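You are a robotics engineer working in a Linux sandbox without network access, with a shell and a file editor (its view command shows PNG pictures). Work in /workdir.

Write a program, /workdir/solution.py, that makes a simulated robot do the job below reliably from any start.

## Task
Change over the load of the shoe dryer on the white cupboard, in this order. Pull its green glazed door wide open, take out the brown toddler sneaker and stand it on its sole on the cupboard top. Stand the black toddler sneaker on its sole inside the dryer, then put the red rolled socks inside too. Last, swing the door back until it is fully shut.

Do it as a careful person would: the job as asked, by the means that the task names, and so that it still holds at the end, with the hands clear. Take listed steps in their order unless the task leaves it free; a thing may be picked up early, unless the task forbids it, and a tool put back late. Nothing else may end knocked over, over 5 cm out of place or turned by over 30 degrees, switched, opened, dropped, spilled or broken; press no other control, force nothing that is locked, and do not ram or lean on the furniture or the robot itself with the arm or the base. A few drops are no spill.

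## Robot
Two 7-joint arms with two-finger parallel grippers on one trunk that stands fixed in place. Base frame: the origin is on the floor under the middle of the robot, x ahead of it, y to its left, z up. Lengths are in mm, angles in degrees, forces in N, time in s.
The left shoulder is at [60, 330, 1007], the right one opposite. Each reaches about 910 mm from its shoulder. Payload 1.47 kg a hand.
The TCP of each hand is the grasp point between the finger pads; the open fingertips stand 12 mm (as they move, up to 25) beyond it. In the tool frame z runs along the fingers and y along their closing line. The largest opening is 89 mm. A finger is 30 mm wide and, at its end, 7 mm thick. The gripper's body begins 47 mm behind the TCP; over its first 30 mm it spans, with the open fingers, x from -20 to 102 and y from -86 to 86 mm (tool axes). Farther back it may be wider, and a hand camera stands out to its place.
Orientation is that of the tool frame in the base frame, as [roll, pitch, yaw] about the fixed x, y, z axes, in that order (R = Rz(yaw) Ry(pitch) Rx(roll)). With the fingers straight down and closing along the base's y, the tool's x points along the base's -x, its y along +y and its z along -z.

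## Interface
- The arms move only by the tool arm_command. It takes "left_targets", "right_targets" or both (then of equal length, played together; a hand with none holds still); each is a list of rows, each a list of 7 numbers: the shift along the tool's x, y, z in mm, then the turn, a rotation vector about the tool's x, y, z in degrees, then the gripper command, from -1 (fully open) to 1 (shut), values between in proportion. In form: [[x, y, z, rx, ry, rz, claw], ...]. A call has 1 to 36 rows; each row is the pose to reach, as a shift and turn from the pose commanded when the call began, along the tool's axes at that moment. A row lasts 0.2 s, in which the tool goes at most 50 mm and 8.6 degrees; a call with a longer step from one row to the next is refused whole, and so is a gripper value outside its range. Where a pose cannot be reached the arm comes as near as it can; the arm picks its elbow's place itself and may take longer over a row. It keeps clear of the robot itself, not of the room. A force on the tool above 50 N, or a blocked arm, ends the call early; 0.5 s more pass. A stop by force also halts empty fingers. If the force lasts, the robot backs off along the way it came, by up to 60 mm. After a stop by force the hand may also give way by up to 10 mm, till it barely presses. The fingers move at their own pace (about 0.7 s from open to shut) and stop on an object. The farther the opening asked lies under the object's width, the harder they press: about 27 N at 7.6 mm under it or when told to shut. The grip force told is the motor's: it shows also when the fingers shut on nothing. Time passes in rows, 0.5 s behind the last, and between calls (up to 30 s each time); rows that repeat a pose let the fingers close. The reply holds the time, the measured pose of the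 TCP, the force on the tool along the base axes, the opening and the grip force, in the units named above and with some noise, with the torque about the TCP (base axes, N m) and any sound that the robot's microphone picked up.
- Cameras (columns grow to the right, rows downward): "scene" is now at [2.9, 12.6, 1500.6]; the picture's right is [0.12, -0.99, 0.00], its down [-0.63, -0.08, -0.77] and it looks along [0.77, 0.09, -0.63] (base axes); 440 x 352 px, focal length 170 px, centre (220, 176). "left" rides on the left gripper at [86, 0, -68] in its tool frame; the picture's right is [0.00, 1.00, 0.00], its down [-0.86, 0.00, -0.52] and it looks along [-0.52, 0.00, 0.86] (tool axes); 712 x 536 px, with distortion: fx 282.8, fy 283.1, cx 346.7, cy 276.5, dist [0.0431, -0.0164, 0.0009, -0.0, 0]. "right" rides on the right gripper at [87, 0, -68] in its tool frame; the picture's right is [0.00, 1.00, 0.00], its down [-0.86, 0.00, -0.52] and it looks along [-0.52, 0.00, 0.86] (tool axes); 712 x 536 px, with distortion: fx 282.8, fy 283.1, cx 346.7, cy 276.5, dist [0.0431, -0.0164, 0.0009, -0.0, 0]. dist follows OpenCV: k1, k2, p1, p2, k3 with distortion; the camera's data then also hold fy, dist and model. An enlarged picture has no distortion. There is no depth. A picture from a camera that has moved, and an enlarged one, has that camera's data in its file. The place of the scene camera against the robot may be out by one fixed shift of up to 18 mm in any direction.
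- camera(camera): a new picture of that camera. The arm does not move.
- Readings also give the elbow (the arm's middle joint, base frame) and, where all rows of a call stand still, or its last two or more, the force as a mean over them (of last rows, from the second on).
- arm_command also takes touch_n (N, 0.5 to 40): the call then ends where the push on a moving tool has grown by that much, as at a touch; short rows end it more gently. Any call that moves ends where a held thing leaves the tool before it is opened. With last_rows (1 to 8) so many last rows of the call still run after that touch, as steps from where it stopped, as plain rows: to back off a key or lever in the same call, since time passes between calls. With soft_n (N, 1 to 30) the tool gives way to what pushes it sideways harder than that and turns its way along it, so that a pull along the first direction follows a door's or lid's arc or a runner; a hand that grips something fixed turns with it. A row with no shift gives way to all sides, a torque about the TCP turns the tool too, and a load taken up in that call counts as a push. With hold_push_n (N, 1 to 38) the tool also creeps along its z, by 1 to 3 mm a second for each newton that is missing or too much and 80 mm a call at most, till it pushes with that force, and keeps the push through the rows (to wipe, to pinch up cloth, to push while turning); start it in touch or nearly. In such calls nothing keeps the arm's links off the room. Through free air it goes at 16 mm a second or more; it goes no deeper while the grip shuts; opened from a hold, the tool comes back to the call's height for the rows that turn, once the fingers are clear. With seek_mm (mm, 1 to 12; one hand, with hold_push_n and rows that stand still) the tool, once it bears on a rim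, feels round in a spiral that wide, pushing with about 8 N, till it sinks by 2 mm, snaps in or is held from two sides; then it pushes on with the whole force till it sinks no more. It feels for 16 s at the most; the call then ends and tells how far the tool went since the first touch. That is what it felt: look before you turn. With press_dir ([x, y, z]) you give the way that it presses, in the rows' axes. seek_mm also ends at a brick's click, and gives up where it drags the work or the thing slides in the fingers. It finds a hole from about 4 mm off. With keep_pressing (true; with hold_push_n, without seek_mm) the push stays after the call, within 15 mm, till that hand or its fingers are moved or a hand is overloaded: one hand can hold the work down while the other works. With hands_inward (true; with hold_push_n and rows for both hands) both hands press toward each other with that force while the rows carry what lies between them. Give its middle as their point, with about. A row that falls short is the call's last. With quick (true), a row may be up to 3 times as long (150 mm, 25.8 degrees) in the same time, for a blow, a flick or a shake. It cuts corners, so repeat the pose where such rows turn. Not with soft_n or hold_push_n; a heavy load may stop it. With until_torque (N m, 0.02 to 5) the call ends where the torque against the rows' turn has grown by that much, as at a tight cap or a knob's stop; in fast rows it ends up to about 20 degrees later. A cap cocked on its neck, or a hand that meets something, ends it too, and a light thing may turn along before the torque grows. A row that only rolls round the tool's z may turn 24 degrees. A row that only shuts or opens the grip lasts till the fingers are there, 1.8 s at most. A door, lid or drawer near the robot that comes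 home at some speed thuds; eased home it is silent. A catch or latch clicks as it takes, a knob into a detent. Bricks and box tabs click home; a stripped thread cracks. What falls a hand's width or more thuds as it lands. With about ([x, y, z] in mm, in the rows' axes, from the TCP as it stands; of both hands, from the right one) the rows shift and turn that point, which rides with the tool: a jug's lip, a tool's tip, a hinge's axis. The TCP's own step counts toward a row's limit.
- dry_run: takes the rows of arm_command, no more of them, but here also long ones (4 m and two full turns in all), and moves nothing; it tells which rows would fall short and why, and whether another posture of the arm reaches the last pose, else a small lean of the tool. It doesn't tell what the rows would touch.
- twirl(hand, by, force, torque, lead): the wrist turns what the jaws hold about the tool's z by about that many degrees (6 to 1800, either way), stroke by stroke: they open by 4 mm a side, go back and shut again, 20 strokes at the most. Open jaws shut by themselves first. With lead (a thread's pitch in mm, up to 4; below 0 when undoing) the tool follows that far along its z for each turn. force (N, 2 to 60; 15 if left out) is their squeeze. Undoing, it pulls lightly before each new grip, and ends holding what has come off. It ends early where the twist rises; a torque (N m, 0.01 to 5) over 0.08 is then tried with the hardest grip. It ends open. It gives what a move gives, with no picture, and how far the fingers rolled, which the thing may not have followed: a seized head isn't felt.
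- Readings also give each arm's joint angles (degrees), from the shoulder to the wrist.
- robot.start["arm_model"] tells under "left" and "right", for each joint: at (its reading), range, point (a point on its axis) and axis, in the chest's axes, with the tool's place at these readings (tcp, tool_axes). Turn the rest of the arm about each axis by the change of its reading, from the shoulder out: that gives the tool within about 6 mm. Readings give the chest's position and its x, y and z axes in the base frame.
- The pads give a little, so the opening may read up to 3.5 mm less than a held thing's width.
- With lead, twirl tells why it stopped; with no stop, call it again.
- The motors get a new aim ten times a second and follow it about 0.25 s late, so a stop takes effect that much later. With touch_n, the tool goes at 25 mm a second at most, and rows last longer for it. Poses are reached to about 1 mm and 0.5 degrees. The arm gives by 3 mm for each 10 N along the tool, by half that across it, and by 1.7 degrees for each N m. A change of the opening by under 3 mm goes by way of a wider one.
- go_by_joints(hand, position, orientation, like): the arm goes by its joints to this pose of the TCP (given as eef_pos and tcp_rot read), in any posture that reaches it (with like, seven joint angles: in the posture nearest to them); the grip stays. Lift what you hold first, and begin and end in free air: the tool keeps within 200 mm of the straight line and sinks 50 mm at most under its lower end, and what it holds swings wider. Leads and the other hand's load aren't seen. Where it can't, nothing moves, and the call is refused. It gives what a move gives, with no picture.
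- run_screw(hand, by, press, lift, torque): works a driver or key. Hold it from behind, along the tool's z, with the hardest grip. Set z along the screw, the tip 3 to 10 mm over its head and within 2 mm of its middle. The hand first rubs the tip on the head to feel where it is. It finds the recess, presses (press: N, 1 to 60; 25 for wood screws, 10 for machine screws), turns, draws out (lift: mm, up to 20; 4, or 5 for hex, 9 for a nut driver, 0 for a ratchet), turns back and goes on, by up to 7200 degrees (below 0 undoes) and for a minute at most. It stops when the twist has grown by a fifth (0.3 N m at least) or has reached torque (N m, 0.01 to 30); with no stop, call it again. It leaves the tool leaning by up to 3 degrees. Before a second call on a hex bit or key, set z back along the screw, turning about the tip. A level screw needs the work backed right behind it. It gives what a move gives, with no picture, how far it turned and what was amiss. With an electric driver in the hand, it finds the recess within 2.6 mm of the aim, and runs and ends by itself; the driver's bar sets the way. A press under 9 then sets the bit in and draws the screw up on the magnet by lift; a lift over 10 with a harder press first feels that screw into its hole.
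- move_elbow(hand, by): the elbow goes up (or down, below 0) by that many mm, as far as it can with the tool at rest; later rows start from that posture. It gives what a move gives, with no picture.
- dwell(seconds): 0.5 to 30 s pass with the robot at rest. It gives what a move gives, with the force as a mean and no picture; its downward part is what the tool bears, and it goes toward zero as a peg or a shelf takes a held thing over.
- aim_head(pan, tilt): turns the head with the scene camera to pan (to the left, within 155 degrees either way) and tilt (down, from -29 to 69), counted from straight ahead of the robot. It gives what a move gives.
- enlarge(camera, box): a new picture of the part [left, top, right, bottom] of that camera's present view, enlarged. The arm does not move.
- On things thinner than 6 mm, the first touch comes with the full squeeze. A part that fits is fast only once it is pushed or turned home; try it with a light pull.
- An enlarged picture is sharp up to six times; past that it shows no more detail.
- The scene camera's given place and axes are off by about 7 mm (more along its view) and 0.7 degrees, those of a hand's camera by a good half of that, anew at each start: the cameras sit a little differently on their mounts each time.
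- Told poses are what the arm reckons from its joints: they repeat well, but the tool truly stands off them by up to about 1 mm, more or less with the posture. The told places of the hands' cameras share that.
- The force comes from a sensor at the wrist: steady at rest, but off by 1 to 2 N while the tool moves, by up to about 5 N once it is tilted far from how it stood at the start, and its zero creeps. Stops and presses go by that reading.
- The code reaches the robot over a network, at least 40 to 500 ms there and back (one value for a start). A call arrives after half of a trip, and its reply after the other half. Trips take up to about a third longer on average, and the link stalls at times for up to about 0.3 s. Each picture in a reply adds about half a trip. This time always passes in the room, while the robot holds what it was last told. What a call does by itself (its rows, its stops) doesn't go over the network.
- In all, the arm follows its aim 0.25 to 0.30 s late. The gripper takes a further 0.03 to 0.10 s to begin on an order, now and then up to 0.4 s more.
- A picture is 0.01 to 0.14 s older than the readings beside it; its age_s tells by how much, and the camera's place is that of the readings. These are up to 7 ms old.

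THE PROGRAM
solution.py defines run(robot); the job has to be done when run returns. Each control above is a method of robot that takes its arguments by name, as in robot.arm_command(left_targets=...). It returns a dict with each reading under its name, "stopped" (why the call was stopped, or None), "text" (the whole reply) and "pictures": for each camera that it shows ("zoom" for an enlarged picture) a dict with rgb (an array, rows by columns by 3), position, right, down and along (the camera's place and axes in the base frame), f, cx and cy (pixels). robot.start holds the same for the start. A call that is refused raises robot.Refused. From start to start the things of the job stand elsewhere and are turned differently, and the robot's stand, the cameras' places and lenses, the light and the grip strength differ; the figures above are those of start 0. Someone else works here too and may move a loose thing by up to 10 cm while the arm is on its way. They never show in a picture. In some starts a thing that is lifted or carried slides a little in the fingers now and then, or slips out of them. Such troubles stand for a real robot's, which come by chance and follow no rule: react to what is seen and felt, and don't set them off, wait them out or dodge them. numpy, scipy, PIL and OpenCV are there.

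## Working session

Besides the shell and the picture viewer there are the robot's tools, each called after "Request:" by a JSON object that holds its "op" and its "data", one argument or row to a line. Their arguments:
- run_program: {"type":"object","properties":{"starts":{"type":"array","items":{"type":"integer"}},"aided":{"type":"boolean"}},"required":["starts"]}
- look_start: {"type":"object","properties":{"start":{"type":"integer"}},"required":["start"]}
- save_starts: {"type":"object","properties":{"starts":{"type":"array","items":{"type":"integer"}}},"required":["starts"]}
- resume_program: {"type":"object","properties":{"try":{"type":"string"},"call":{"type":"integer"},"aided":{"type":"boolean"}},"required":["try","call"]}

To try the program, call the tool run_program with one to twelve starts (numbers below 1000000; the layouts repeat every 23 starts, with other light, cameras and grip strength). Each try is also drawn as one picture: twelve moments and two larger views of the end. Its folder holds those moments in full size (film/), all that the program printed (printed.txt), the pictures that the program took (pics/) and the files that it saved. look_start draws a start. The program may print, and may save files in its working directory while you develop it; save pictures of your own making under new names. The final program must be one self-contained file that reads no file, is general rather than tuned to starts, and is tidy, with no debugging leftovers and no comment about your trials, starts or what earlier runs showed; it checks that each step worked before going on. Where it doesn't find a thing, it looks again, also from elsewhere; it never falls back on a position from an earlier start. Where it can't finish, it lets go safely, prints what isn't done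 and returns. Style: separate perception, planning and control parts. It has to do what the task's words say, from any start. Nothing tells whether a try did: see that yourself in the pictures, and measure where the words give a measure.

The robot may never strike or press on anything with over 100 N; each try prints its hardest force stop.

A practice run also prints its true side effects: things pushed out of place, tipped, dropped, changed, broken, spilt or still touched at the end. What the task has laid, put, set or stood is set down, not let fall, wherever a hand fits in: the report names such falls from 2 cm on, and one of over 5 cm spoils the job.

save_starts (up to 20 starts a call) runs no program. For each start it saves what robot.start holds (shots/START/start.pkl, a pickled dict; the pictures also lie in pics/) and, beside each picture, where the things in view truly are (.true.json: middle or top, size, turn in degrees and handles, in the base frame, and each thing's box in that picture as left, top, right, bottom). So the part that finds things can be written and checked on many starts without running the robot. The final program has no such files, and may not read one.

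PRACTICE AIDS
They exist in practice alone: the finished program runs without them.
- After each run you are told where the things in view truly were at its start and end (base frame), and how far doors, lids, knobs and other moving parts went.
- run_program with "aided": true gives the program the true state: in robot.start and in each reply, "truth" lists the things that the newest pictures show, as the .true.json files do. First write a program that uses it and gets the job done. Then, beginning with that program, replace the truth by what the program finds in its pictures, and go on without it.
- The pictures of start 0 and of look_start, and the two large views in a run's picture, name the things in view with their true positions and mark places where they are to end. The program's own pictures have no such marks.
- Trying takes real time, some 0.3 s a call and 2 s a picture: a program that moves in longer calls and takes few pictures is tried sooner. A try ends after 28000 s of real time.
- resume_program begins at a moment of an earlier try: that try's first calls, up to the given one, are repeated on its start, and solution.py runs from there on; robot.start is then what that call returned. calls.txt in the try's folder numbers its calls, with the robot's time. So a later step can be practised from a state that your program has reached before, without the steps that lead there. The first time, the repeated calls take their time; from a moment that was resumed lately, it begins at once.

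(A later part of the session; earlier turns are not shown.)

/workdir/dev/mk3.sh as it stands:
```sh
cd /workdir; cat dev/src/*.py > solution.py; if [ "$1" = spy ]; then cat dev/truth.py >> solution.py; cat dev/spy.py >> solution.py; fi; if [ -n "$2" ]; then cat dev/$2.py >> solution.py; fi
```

```bash
cd /workdir && cat dev/src/20_robot.py dev/src/50_motion_planning.py
```

```text
# ======================================================================================
# Model of the robot
# ======================================================================================

HANDS = ('right', 'left')
OPEN = 88.9
FINGER_WIDTH = 30.0
SHOULDER = np.array([60.0, -330.0, 1007.0])
LINKS = np.array([[0, 0, 0], [0, 0, 0], [0, 0, 293], [52.5, 0, 0], [-77.5, 0, 342.5],
                  [0, 0, 0], [-76, 0, 97], [0, 0, 149.8]], float)
JOINT_LOW = np.array([-175, -116, -175, -3, -175, -95, -175], float)
JOINT_HIGH = np.array([175, 118, 175, 181, 175, 178, 175], float)
EASY_POSTURE = np.array([15, -20, -10, 110, 0, 55, 0], float)
PARKED = np.array([-25, -45, 0, 115, 0, 75, 0], float)
CAMERA_MOUNT = shift(86.4, 0, -68.1) @ turn('y', -31.1) @ turn('z', 90)
STAND = [Box(np.eye(4), (-170, -470, 690), (190, 470, 742)),
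         Box(np.eye(4), (-140, -40, 740), (-55, 40, 1420)),
         Box(np.eye(4), (-140, -90, 1420), (60, 90, 1620))]
# Capsules of the right arm: link, one end, the other end, radius.
CAPSULES = [(0, (0, 0, -230), (0, 0, 0), 50), (0, (0, 0, 0), (0, 85, 0), 52),
            (1, (0, 90, 0), (0, 85, 125), 47), (1, (0, 45, 130), (0, 0, 140), 50),
            (1, (0, 0, 180), (0, 0, 240), 50), (2, (25, 0, -30), (52, 0, 0), 52),
            (2, (52, -30, 0), (52, -60, 0), 50), (3, (-20, -68, 25), (-70, -55, 95), 44),
            (3, (-77, 0, 100), (-77, 0, 210), 47), (4, (0, -45, -105), (0, -52, -35), 37),
            (4, (0, 20, 0), (0, -42, 0), 45), (5, (-38, 0, 0), (-76, 0, -5), 48),
            (5, (-76, 0, 35), (-76, 0, 85), 43)]


def finger_linkage(opening):
    """Cosine and sine of the linkage's swing, and how far the tips stand beyond the TCP."""
    swing = 0.85 * (1 - opening / OPEN)
    cos, sin = np.cos(swing), np.sin(swing)
    return cos, sin, 35.5 * sin + 42 * cos - 30


def finger_balls(opening):
    """The two fingers with their linkage, in the tool frame."""
    (cos, sin, tip), pad = finger_linkage(opening), opening / 2
    half = [(x, pad + 3.5, tip - 4, 4) for x in (-11, 0, 11)]
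    half += [(x, pad + 6, tip - back, 6) for x in (-9, 9) for back in (16, 28)]
    half += [(x, pad + 14, tip - 43, 9) for x in (-7, 7)]
    half += [(0, pad + 25, tip - 60, 11), (0, 35 + 41 * cos - 23 * sin, 41 * sin + 23 * cos - 91, 11)]
    rows = np.array([(x, side * y, z, r) for x, y, z, r in half for side in (1, -1)])
    return Balls(rows[:, :3], rows[:, 3])


def palm_balls():
    """The gripper's body with its camera, in the tool frame."""
    rows = [(x, y, -59, 12) for x in (-10, 10) for y in (-40, -20, 0, 20, 40)]
    rows += [(0, y, -82, 27) for y in (-26, 0, 26)]
    rows += [(0, y, -110, 35) for y in (-16, 16)] + [(0, y, -140, 39) for y in (-8, 8)]
    rows += [(-46, y, z, 14) for y in (-10, 10) for z in (-89, -108)]
    rows += [(96, 0, -80, 23), (62, 0, -107, 11), (0, 0, -170, 42), (0, 46, -167, 10),
             (0, -46, -167, 10)]
    rows = np.array(rows, float)
    return Balls(rows[:, :3], rows[:, 3])


PALM = palm_balls()


def hand_balls(opening):
    fingers = finger_balls(opening)
    return Balls(np.r_[fingers.centres, PALM.centres], np.r_[fingers.radii, PALM.radii])


class Arm:
    """Kinematics and bulk of one arm; the left one is the mirror image of the right."""

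    def __init__(self, hand):
        self.side = 1.0 if hand == 'right' else -1.0
        self.mirror = np.array([1.0, self.side, 1.0])
        self.shoulder = SHOULDER * self.mirror
        links, centres, radii = [], [], []
        for link, a, b, radius in CAPSULES:
            count = int(np.ceil(np.linalg.norm(np.subtract(a, b)) / 45)) + 1
            links += [link] * count
            radii += [radius] * count
            centres += list(np.linspace(a, b, count) * self.mirror)
        self.ball_links = np.array(links)
        self.ball_centres, self.ball_radii = np.array(centres), np.array(radii, float)

    def frames(self, joints):
        """Poses (..., 8, 4, 4) of the seven links and the tool."""
        joints = np.asarray(joints, float)
        pose, out = shift(*self.shoulder), []
        for j in range(7):
            step = turn('y', joints[..., j]) if j % 2 else turn('z', self.side * joints[..., j])
            step[..., :3, 3] = LINKS[j]
            pose = pose @ step
            out.append(pose)
        out.append(pose @ planar(*LINKS[7], 180.0))
        return np.stack(out, -3)

    def tool(self, joints):
        return self.frames(joints)[..., 7, :, :]

    def balls(self, frames, links=range(7)):
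        chosen = np.isin(self.ball_links, links)
        of = frames[..., self.ball_links[chosen], :3, :]
        centres = np.einsum('...nij,nj->...ni', of[..., :3], self.ball_centres[chosen])
        return Balls(centres + of[..., 3], self.ball_radii[chosen])

    def overreach(self, poses):
        """How much too far the wrist's centre is at best; below 0 within reach."""
        to_shoulder = transform(invert(poses), self.shoulder)
        across = np.hypot(to_shoulder[..., 0], to_shoulder[..., 1]) + LINKS[6, 0]
        along = to_shoulder[..., 2] + LINKS[6, 2] + LINKS[7, 2]
        span = np.linalg.norm(LINKS[2] + LINKS[3]) + np.linalg.norm(LINKS[4])
        return np.hypot(across, along) - span

    def postures(self, pose):
        """All joint angles that reach the pose, over a grid of the last joint; easy ones first."""
        def matrix(axis, angle):
            return turn(axis, angle)[..., :3, :3]

        def slope(x, z):
            return np.degrees(np.arctan2(x, z))

        attitude = pose[:3, :3] * np.outer(self.mirror, self.mirror)
        q7 = np.arange(-162.0, 163.0, 4.0)
        r6 = attitude @ matrix('z', 180.0 - q7)
        wrist = pose[:3, 3] * self.mirror - LINKS[7, 2] * attitude[:, 2] - r6 @ LINKS[6] - SHOULDER
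        upper, fore = LINKS[2] + LINKS[3], LINKS[4]
        cos = ((wrist ** 2).sum(1) - upper @ upper - fore @ fore) / (
            2 * np.linalg.norm(upper) * np.linalg.norm(fore))
        q4 = slope(*upper[::2]) - slope(*fore[::2]) + np.degrees(np.arccos(np.clip(cos, -1, 1)))
        in4 = matrix('y', -q4) @ upper + fore
        in6 = np.einsum('nji,nj->ni', r6, wrist)
        sin5 = -in6[:, 1] / in4[:, 0]
        solvable = (np.abs(cos) < 1) & (np.abs(sin5) < 1)
        principal = np.degrees(np.arcsin(np.clip(sin5, -1, 1)))
        found = []
        for q5, sign in product((principal, 180 - principal), (1, -1)):
            q6 = slope(in4[:, 0] * np.cos(np.radians(q5)), in4[:, 2]) - slope(in6[:, 0], in6[:, 2])
            r3 = r6 @ matrix('y', -q6) @ matrix('z', -q5) @ matrix('y', -q4)
            q1 = slope(sign * r3[:, 1, 2], sign * r3[:, 0, 2])
            q2 = sign * np.degrees(np.arccos(np.clip(r3[:, 2, 2], -1, 1)))
            q3 = slope(sign * r3[:, 2, 1], -sign * r3[:, 2, 0])
            found.append(wrap(np.c_[q1, q2, q3, q4, q5, q6, q7])[solvable])
        joints = np.vstack(found)
        joints = joints[self.leeway(joints) > 0]
        return joints[np.argsort(self.strain(joints))]

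    @staticmethod
    def leeway(joints):
        """Degrees left to the joints' ends and to a stretched or folded elbow, less a reserve."""
        ends = np.minimum(joints - JOINT_LOW, JOINT_HIGH - joints).min(-1) - 8
        return np.minimum(ends, np.minimum(joints[..., 3] - 36, 168 - joints[..., 3]))

    @staticmethod
    def strain(joints):
        weights = np.array([0.8, 0.5, 0.8, 0.3, 1.0, 0.6, 0.6])
        return np.linalg.norm((joints - EASY_POSTURE) * weights, axis=-1)

    def follow(self, joints, poses):
        """Joint paths (n, k, 7) from n postures along k poses, by least joint motion as the
        robot does it, and for each whether it keeps to the poses without a jump."""
        joints, path = np.array(joints, float), []
        kept = np.ones(len(joints), bool)
        for pose in poses:
            before = joints
            for _ in range(3):
                frames = self.frames(joints)
                tool = frames[:, 7]
                axes = frames[:, :7, :3, 2] * self.side
                axes[:, 1::2] = frames[:, 1:7:2, :3, 1]
                levers = (tool[:, None, :3, 3] - frames[:, :7, :3, 3]) / 1000
                jacobian = np.concatenate([np.cross(axes, levers), axes], -1)
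                twist = np.cross(tool[:, :3, :3], pose[:3, :3], axis=-2).sum(-1) / 2
                error = np.c_[(pose[:3, 3] - tool[:, :3, 3]) / 1000, twist]
                square = np.swapaxes(jacobian, 1, 2) @ jacobian + 1e-5 * np.eye(6)
                step = jacobian @ np.linalg.solve(square, error[..., None])
                joints = joints + np.degrees(step[..., 0])
            kept &= np.linalg.norm(error, axis=1) < 1e-3
            kept &= (np.abs(joints - before).max(1) < 24) & (self.leeway(joints) > 0)
            path.append(joints)
        return np.stack(path, 1), kept


ARMS = {hand: Arm(hand) for hand in HANDS}


# ======================================================================================
# Planning: motions of an arm
# ======================================================================================

ARM_MARGIN = 8.0
FREE_MARGIN = 22.0


@dataclass
class Leg:
    """A stretch of the tool's way, with what the arm has to keep clear of on it.

    The riding solids are given in the tool's frame and move with it.
    """
    waypoints: list
    opening: float
    solids: list
    riding: tuple = ()

    def poses(self):
        return subdivide(self.waypoints)


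@dataclass
class Motion:
    """Named legs that one hand runs one after the other, from a given posture.

    hold is the tool's pose in the frame of what it handles.
    """
    hand: str
    posture: np.ndarray
    legs: dict
    cost: float
    hold: np.ndarray = None


def robot_gap(hand, frames, opening, other_joints):
    """Least distance of the arm from the stand, its own shoulder and the other arm."""
    arm = ARMS[hand]
    other = ARMS[HANDS[hand == HANDS[0]]]
    other_frames = other.frames(other_joints)
    grip, other_grip = hand_balls(opening), PALM.at(other_frames[7])
    grip = Balls(grip.centres[::2], grip.radii[::2] + 10).at(frames[..., 7, :, :])
    far, near = arm.balls(frames, (4, 5)), arm.balls(frames, (0, 1))
    moving, other_arm = arm.balls(frames, (2, 3, 4, 5)), other.balls(other_frames)
    return np.min([grip.gap(STAND, 45.0), moving.gap(STAND, 45.0), grip.gap_to_balls(near),
                   far.gap_to_balls(near), grip.gap_to_balls(other_arm),
                   moving.gap_to_balls(other_arm), grip.gap_to_balls(other_grip),
                   moving.gap_to_balls(other_grip)], 0)


def fit_posture(hand, legs, other_joints, tries=20):
    """The Motion with the best first posture from which the arm runs the legs, or None."""
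    arm = ARMS[hand]
    ways = {name: leg.poses() for name, leg in legs.items()}
    if max(arm.overreach(poses).max() for poses in ways.values()) > -4:
        return None
    first = arm.postures(next(iter(ways.values()))[0])
    first = first[arm.strain(first) < 200]
    first = first[::max(1, len(first) // tries)]
    joints, strain, gap = first, np.zeros(len(first)), np.full(len(first), 40.0)
    for name, leg in legs.items():
        if not len(first):
            return None
        path, kept = arm.follow(joints, ways[name])
        first, path, strain, gap = first[kept], path[kept], strain[kept], gap[kept]
        if not len(first):
            return None
        frames = arm.frames(path)
        bulk = arm.balls(frames)
        gap = np.minimum(gap, bulk.gap(leg.solids, 40.0).min(1))
        gap = np.minimum(gap, bulk.at(invert(ways[name])).gap(leg.riding, 40.0).min(1))
        gap = np.minimum(gap, robot_gap(hand, frames[:, ::2], leg.opening, other_joints).min(1) - 5)
        strain = np.maximum(strain, arm.strain(path).max(1))
        kept = gap > ARM_MARGIN
        first, joints, strain, gap = first[kept], path[kept, -1], strain[kept], gap[kept]
    if not len(first):
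        return None
    cost = strain / 10 + (40 - gap) / 3
    return Motion(hand, first[cost.argmin()], legs, cost.min())


def plan_retreat(room, hand, pose, opening):
    """The end of the roomiest short way by which a hand draws back from where it is."""
    def roominess(end):
        gaps = hand_balls(opening).at(subdivide([pose, end], 10)).gap(room.solids(), 30.0)
        return gaps.min() + gaps.mean() - 100 * (ARMS[hand].overreach(end) > -4)

    outward = -room.dryer[:3, 0]
    directions = -pose[:3, 2], Z, outward + Z, outward + 0.3 * Z
    return max((moved(pose, 80 * way / np.linalg.norm(way)) for way in directions), key=roominess)


class RoutePlanner:
    """Finds a way by the joints through free air for an empty hand, by growing two trees."""

    def __init__(self, hand, opening, solids, other_joints, start, goal):
        self.hand, self.arm, self.opening = hand, ARMS[hand], opening
        self.solids, self.other_joints = solids, other_joints
        self.ends = np.array([start, goal])
        self.end_gaps = self.gaps(self.ends)

    def gaps(self, joints):
        frames = self.arm.frames(joints)
        return np.min([hand_balls(self.opening).at(frames[..., 7, :, :]).gap(self.solids, 40.0),
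                       self.arm.balls(frames).gap(self.solids, 40.0) + 8,
                       robot_gap(self.hand, frames, self.opening, self.other_joints) + 8], 0)

    def advance(self, a, b):
        """How far the line is clear: by the margin, or near an end by the gap that it has."""
        line = np.linspace(a, b, int(np.abs(b - a).max() / 2.5) + 2)
        ramps = 0.5 * np.abs(line[:, None] - self.ends).max(2)
        needed = np.minimum((self.end_gaps - 2 + ramps).min(1), FREE_MARGIN)
        blocked = np.flatnonzero(self.gaps(line) < needed)
        return line[max(0, blocked[0] - 2)] if len(blocked) else b

    def clear(self, a, b):
        return np.array_equal(self.advance(a, b), b)

    def route(self, seed):
        """Postures from start to goal with clear lines between them; none if no way is found."""
        if self.clear(*self.ends):
            return list(self.ends)
        random = np.random.default_rng(seed)
        trees = [[[end]] for end in self.ends]
        for attempt in range(1200):
            side = attempt % 2
            centre = (self.ends[side], self.ends[side], PARKED, EASY_POSTURE)[random.integers(4)]
            target = random.normal(centre, random.uniform(8, 45), 7)
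            if self.arm.leeway(target) < 0:
                continue
            branch = self._grow(trees[side], target)
            meeting = self._grow(trees[1 - side], branch[-1])
            if np.array_equal(meeting[-1], branch[-1]):
                path = branch + meeting[-2::-1]
                return self._shortened(path[::-1] if side else path)
        return []

    def _grow(self, tree, target):
        nearest = min(tree, key=lambda branch: np.linalg.norm(branch[-1] - target))
        reached = self.advance(nearest[-1], target)
        if np.array_equal(reached, nearest[-1]):
            return nearest
        tree.append(nearest + [reached])
        return tree[-1]

    def _shortened(self, path):
        for _ in range(2):
            path = [joints for a, b in zip(path, path[1:])
                    for joints in np.linspace(a, b, 4)[:-1]] + path[-1:]
            kept = [0]
            while kept[-1] < len(path) - 1:
                onward = range(len(path) - 1, kept[-1] + 1, -1)
                kept.append(next((i for i in onward if self.clear(path[kept[-1]], path[i])),
                                 kept[-1] + 1))
            path = [path[i] for i in kept][::-1]
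        return path

    def hops(self, a, b):
        """The line cut into pieces on which the tool goes nearly straight.

        They are short near the shoulder's dead point, where the robot may else pick another posture.
        """
        line = np.linspace(a, b, 9)
        points = self.arm.tool(line)[:, :3, 3]
        bow = np.linalg.norm(points - np.linspace(points[0], points[-1], 9), axis=1).max()
        sag = min(points[0, 2], points[-1, 2]) - points[:, 2].min()
        longest = 24 if np.abs(line[:, 1]).min() < 15 else 70
        if bow < 80 and sag < 20 and np.abs(b - a).max() < longest:
            return [b]
        return self.hops(a, line[4]) + self.hops(line[4], b)
```

```bash
cd /workdir && cat dev/src/40_pictures.py dev/src/42_survey.py
```

```text
# ======================================================================================
# Perception: pictures
# ======================================================================================

class Picture:
    """An undistorted picture in channels that hardly depend on the light and the colour cast.

    light is the log of the brightness; red (against green) and yellow (against blue) are log
    ratios that vanish on white; green is the plain excess of green. eye is the camera's pose,
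    and clear marks the pixels that show the room rather than the own hand.
    """

    def __init__(self, camera, data, opening=OPEN):
        self.camera, self.opening = camera, opening
        self.told = shift(*data['position'])
        self.told[:3, :3] = np.c_[data['right'], data['down'], data['along']]
        self.eye = self.told
        self.tool = self.told @ invert(CAMERA_MOUNT) if camera in HANDS else None
        self.focal = np.array([data['f'], data.get('fy', data['f'])], float)
        self.centre = np.array([data['cx'], data['cy']], float) - 0.5
        self.size = np.array(data['rgb'].shape[1::-1])
        rgb, self.inside = self._undistorted(data)
        logs = np.log(rgb + 6)
        self.light = logs.mean(2)
        bright = self.light > np.percentile(self.light, 60)
        red, yellow = logs[..., 0] - logs[..., 1], logs[..., 1] - logs[..., 2]
        cast = np.median(red[bright])
        self.red, self.yellow = red - cast, yellow - np.median(yellow[bright])
        self.green = np.exp(logs[..., 1] - np.median(self.light[bright])) * (1 - np.exp(self.red))
        self.clear = self.inside if self.tool is None else self.inside & ~self._own_hand()

    def _undistorted(self, data):
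        matrix = np.r_[np.c_[np.diag(self.focal), self.centre], [[0, 0, 1]]]
        maps = cv2.initUndistortRectifyMap(matrix, np.array(data.get('dist', np.zeros(5)), float),
                                           None, matrix, tuple(self.size.tolist()), cv2.CV_32FC1)
        rgb = cv2.remap(np.float32(data['rgb']), *maps, cv2.INTER_LINEAR, None, cv2.BORDER_REPLICATE)
        source = np.stack(maps, -1)
        return cv2.GaussianBlur(rgb, (0, 0), 1.0), ((source > 1) & (source < self.size - 2)).all(-1)

    def _own_hand(self):
        """The pixels that the fingers and the gripper's body may cover."""
        mask = np.zeros(self.size[::-1], np.uint8)
        mask[int(0.87 * self.size[1]):] = 1
        fingers = finger_balls(self.opening)
        spokes = np.r_[np.eye(3), -np.eye(3)]
        points = fingers.centres[:, None] + (fingers.radii[:, None, None] + 4) * spokes
        for side, part in product((0, 1), (slice(0, 7), slice(5, 10), slice(7, None))):
            pixels = self.pixels(transform(self.tool, points[side::2][part].reshape(-1, 3)))
            cv2.fillConvexPoly(mask, cv2.convexHull(np.int32(pixels)), 1)
        return cv2.dilate(mask, np.ones((13, 13), np.uint8)) > 0

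    def project(self, local):
        """Pixels of points in the camera's frame."""
        return local[..., :2] / np.maximum(local[..., 2:], 10.0) * self.focal + self.centre

    def pixels(self, points):
        return self.project(transform(invert(self.eye), points))

    def rays(self, pixels):
        """Lines of sight in the base frame, each one mm deep."""
        flat = (pixels - self.centre) / self.focal
        return flat @ self.eye[:3, :2].T + self.eye[:3, 2]

    @staticmethod
    def sample(channel, pixels, outside=0.0):
        return map_coordinates(channel, [pixels[..., 1], pixels[..., 0]], np.float32, 1, cval=outside)

    def shows(self, points, blinds):
        """Which points lie in the picture, behind neither the own hand nor one of the blinds."""
        origin = self.eye[:3, 3]
        shown = self.sample(self.clear, self.pixels(points)) > 0.99
        shown &= (points - origin) @ self.eye[:3, 2] > 20
        for blind in blinds:
            shown &= blind.entry(origin, points - origin) > 0.985
        return shown


# ======================================================================================
# Perception: the furniture, and how the cameras sit
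# ======================================================================================

X, Y, Z = np.eye(3)
MOUNT_ERRORS = {'scene': (15, 15, 15, 0.8, 0.8, 0.8), 'right': (4, 4, 4, 0.4, 0.4, 0.4),
                'left': (4, 4, 4, 0.4, 0.4, 0.4)}


@dataclass
class Matches:
    """Points of a body and where a picture shows them: on lines with these normals."""
    points: np.ndarray
    pixels: np.ndarray
    normals: np.ndarray
    sought: int

    def misses(self, picture, body_in_camera):
        told = picture.project(transform(body_in_camera, self.points))
        return ((told - self.pixels) * self.normals).sum(1)


class Edges:
    """Straight edges of a body, as points, and how they look in a picture.

    A segment is two ends and the normals of the two faces that meet in it. look takes the values
    of a channel inside, on and outside an edge to a strength, which is 1 for a faint edge.
    With outline, an edge counts only where just one of its faces is turned to the camera.
    """

    def __init__(self, segments, spacing, channel, look, spread=2, outline=True):
        rows = []
        for a, b, first, second in np.array(segments, float):
            length = np.linalg.norm(b - a)
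            count = int(np.ceil(length / spacing))
            rows += [(a + (i + 0.5) / count * (b - a), (b - a) / length, first, second)
                     for i in range(count)]
        self.points, self.along, self.first, self.second = np.swapaxes(rows, 0, 1)
        self.channel, self.look, self.spread, self.outline = channel, look, spread, outline

    def seen(self, picture, pose, blinds):
        """For poses of the body: its points' pixels, the outward normals there, and which count."""
        points = transform(pose, self.points)
        pixels = picture.pixels(points)
        along = picture.pixels(transform(pose, self.points + self.along)) - pixels
        outward = picture.pixels(transform(pose, self.points + self.first + self.second)) - pixels
        normals = along[..., ::-1] * (1, -1) / (np.linalg.norm(along, axis=-1, keepdims=True) + 1e-9)
        normals *= np.sign((normals * outward).sum(-1, keepdims=True))
        to_eye = transform(invert(pose), picture.eye[:3, 3])[..., None, :] - self.points
        facing = [(to_eye * face).sum(-1) > 0 for face in (self.first, self.second)]
        counts = facing[0] ^ facing[1] if self.outline else facing[0] | facing[1]
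        return pixels, normals, counts if blinds is None else counts & picture.shows(points, blinds)

    def strength(self, picture, pixels, normals):
        channel, along = getattr(picture, self.channel), normals[..., ::-1] * (1, -1)
        return self.look(*[sum(picture.sample(channel, pixels + across * normals + step * along)
                               for step in (-3, 0, 3)) / 3
                           for across in (-self.spread, 0, self.spread)])

    def support(self, picture, poses, blinds):
        """For each pose of the body, on how many of its points the picture shows an edge."""
        pixels, normals, counts = self.seen(picture, poses, blinds)
        return (np.tanh(self.strength(picture, pixels, normals).clip(-0.5) / 2) * counts).sum(-1)

    def match(self, picture, pose, blinds, reach):
        """The Matches within reach (mm) of where the edges are expected."""
        pixels, normals, counts = self.seen(picture, pose, blinds)
        points, pixels, normals = self.points[counts], pixels[counts], normals[counts]
        depth = transform(invert(picture.eye) @ pose, points)[:, 2:]
        offsets = np.clip(reach * picture.focal[0] / depth, 3, 30) * np.linspace(-1, 1, 41)
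        spots = pixels[:, None] + offsets[..., None] * normals[:, None]
        strength = self.strength(picture, spots, normals[:, None])
        best = (strength * np.linspace(-1, 1, 41) ** 2 * -0.5 + strength).argmax(1)
        near = np.abs(offsets - np.take_along_axis(offsets, best[:, None], 1)) < 3
        peak = (strength * near).max(1)
        weights = np.maximum(strength - 0.6 * peak[:, None], 0) * near + 1e-9
        found = (spots * weights[..., None]).sum(1) / weights.sum(1, keepdims=True)
        good = (peak > 1) & (best % 40 > 0)
        return Matches(points[good], found[good], normals[good], len(points))


def door_edges():
    """The rims of the green frame, front and back, outside and round the window."""
    segments, bevel = [], 1.5
    outer = (bevel - DRYER_WIDTH, -bevel), (DOOR_BOTTOM + bevel, DOOR_TOP - bevel)
    faces = (bevel, -X), (DOOR_THICKNESS - bevel, X)
    for (ys, zs), out in (outer, 1), (WINDOW, -1):
        for (x, face), (i, sign) in product(faces, ((0, -out), (1, out))):
            segments += [((x, ys[i], zs[0] + 8), (x, ys[i], zs[1] - 8), face, sign * Y),
                         ((x, ys[0] + 8, zs[i]), (x, ys[1] - 8, zs[i]), face, sign * Z)]
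    return Edges(segments, 14.0, 'green', lambda inside, _, outside: (inside - outside) / 0.025)


def finger_edges():
    """The outline of the open fingers' pads, in the tool frame."""
    segments, tip, near, far = [], finger_linkage(OPEN)[2], 14.0, -15.0
    for side in (1, -1):
        y, back = side * OPEN / 2, side * (OPEN / 2 + 7.5)
        segments += [((near, y + side * 2, tip), (near, back - side * 2, tip), X, Z),
                     ((near - 5, y, tip), (far + 5, y, tip), -side * Y, Z),
                     ((far, y, tip - 4), (far, y, tip - 26), -side * Y, -X),
                     ((near, back, tip - 2), (near, back, tip - 12), side * Y, X)]
    return Edges(segments, 2.0, 'light', lambda inside, _, outside: (outside - inside) / 0.25)


DOOR_EDGES, FINGER_EDGES = door_edges(), finger_edges()
SEAM = Edges([((-1, 25, TOP), (-1, 800, TOP), Z, -X)], 14.0, 'light',
             lambda inside, on, outside: (np.minimum(inside, outside) - on) / 0.025, 4, False)
RIGHT_RIM = Edges([((10, 0, TOP), (380, 0, TOP), Z, -Y)], 12.0, 'light',
                  lambda inside, _, outside: (inside - outside) / 0.08, 2, False)


def find_dryer(picture):
    """The rough pose of the shut dryer, from the green frame of its door; None if not in view."""
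    (right, left), (low, high) = WINDOW
    shares = np.linspace(0.1, 0.9, 5)

    def ring(ys, zs):
        return np.array([(0, y, np.interp(s, (0, 1), zs)) for y in ys for s in shares]
                        + [(0, np.interp(s, (0, 1), ys), z) for z in zs for s in shares])

    frame = ring(((right - DRYER_WIDTH) / 2, left / 2), ((low + DOOR_BOTTOM) / 2, (high + DOOR_TOP) / 2))
    beside = np.r_[ring((right + 30, left - 30), (low + 35, high - 35)),
                   ring((-DRYER_WIDTH - 35, 35), (DOOR_BOTTOM - 40, DOOR_TOP + 35))]
    green = cv2.GaussianBlur(np.clip(-picture.red / 0.15, 0, 1), (0, 0), 1.5)
    x, y = np.array(list(product(range(350, 1100, 12), range(-500, 1000, 12)))).T
    best, score = None, 0.4
    for yaw in range(-70, 71, 5):
        poses = planar(x, y, 0, yaw)
        on = picture.sample(green, picture.pixels(transform(poses, frame))).mean(1)
        poses, on = poses[on > score], on[on > score]
        scores = on - picture.sample(green, picture.pixels(transform(poses, beside))).mean(1)
        if scores.max(initial=0) > score:
            best, score = poses[scores.argmax()], scores.max()
    return best


def find_cupboard(pictures, room):
    """The rough pose of the cupboard under the dryer, from its front seam and right rim, or None."""
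    pose, pivot = room.dryer @ shift(y=-DRYER_WIDTH - 200), shift(y=DRYER_WIDTH)
    x, yaw = np.array(list(product(np.arange(-150, 100, 2.0), np.arange(-20, 20, 0.5)))).T
    blinds = [Box(room.dryer, (0, -DRYER_WIDTH, TOP), (DRYER_DEPTH, 0, DRYER_TOP))]
    for edges, steps in ((SEAM, pivot @ planar(x, 0, 0, yaw) @ invert(pivot)),
                         (RIGHT_RIM, shift(y=np.arange(-350, 80, 1.5)))):
        poses = pose @ steps
        support = np.concatenate([sum(edges.support(picture, part, blinds) for picture in pictures)
                                  for part in np.array_split(poses, 20)])
        if support.max() < 8:
            return None
        pose = poses[support.argmax()]
    return pose


def find_door_angle(picture, room):
    """The door's angle as the picture shows it, or None."""
    angles = np.arange(-2, 114, 0.25)
    support = DOOR_EDGES.support(picture, room.door(angles), room.casing())
    return angles[support.argmax()] if support.max() > 12 else None


class Survey:
    """Fits the furniture and the cameras' mounts to the edges in the pictures taken so far."""

    BODY_EDGES = {'dryer': [DOOR_EDGES], 'cupboard': [SEAM, RIGHT_RIM]}

    def __init__(self):
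        self.mounts = {camera: np.zeros(6) for camera in MOUNT_ERRORS}
        self.bodies = {name: np.eye(4) for name in self.BODY_EDGES}
        self.found = []

    def place(self, picture):
        picture.eye = picture.told @ small_motion(self.mounts[picture.camera])
        return picture

    def calibrate(self, picture):
        """Correct the mount of a hand's camera by its open fingers, as long as that tells more."""
        known = sum(len(matches.points) for other, body, matches in self.found
                    if body == 'tool' and other.camera == picture.camera)
        if picture.camera in HANDS and picture.opening > OPEN - 1 and known < 120:
            self._fit(picture, 'tool', (7, 4, 2.5),
                      lambda reach: [FINGER_EDGES.match(picture, picture.tool, None, reach)])
        return self.place(picture)

    def add(self, picture, body, guess, doubt, blinds):
        """Fit the shut dryer or the cupboard, which stands within doubt (mm) of the guess.

        Tells whether the picture bears the fit out; if not, the picture is left aside.
        """
        before, groups = (self.mounts, self.bodies, self.found), self.BODY_EDGES[body]
        steps = np.linspace(-doubt, doubt, 41)
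        poses = shift(*np.array(list(product(steps, steps))).T) @ guess
        support = sum(edges.support(self.place(picture), poses, ()) for edges in groups)
        self.bodies = {**self.bodies, body: poses[support.argmax()]}
        fitted = self._fit(picture, body, (14, 9, 6), lambda reach: [
            edges.match(picture, self.bodies[body], blinds, reach) for edges in groups])
        relative = invert(self.place(picture).eye) @ self.bodies[body]
        if all((np.abs(matches.misses(picture, relative)) < 1.5).sum() > max(8, 0.45 * matches.sought)
               for matches in fitted):
            return True
        self.mounts, self.bodies, self.found = before
        return False

    def _fit(self, picture, body, reaches, match):
        earlier = self.found
        for reach in reaches:
            self.place(picture)
            fitted = match(reach)
            self.found = earlier + [(picture, body, matches) for matches in fitted]
            self._solve()
        return fitted

    def _solve(self):
        start, errors = self.bodies, np.ravel(list(MOUNT_ERRORS.values()))

        def unpack(values):
            bodies = {name: pose @ planar(x, y, 0, yaw) for (name, pose), (x, y, yaw)
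                      in zip(start.items(), values[:6].reshape(2, 3))}
            return bodies, dict(zip(MOUNT_ERRORS, values[6:].reshape(-1, 6)))

        def misses(values):
            bodies, mounts = unpack(values)
            mounts = {camera: small_motion(mount) for camera, mount in mounts.items()}
            pixels = np.concatenate([
                matches.misses(picture, invert(picture.told @ mounts[picture.camera])
                               @ bodies.get(body, picture.tool))
                for picture, body, matches in self.found])
            return np.r_[0.4 * pixels / (1 + pixels ** 2) ** 0.25, values[:6] / 80, values[6:] / errors]

        values = np.r_[np.zeros(6), np.ravel(list(self.mounts.values()))]
        self.bodies, self.mounts = unpack(least_squares(misses, values, method='lm', max_nfev=600).x)
```

```bash
cd /workdir && sh dev/mk3.sh && python3 -m py_compile solution.py && python3 -m pyflakes solution.py; awk 'length>110' solution.py; wc solution.py
```

```text
  2296  12287 107244 solution.py
python3.13: No module named pyflakes
```

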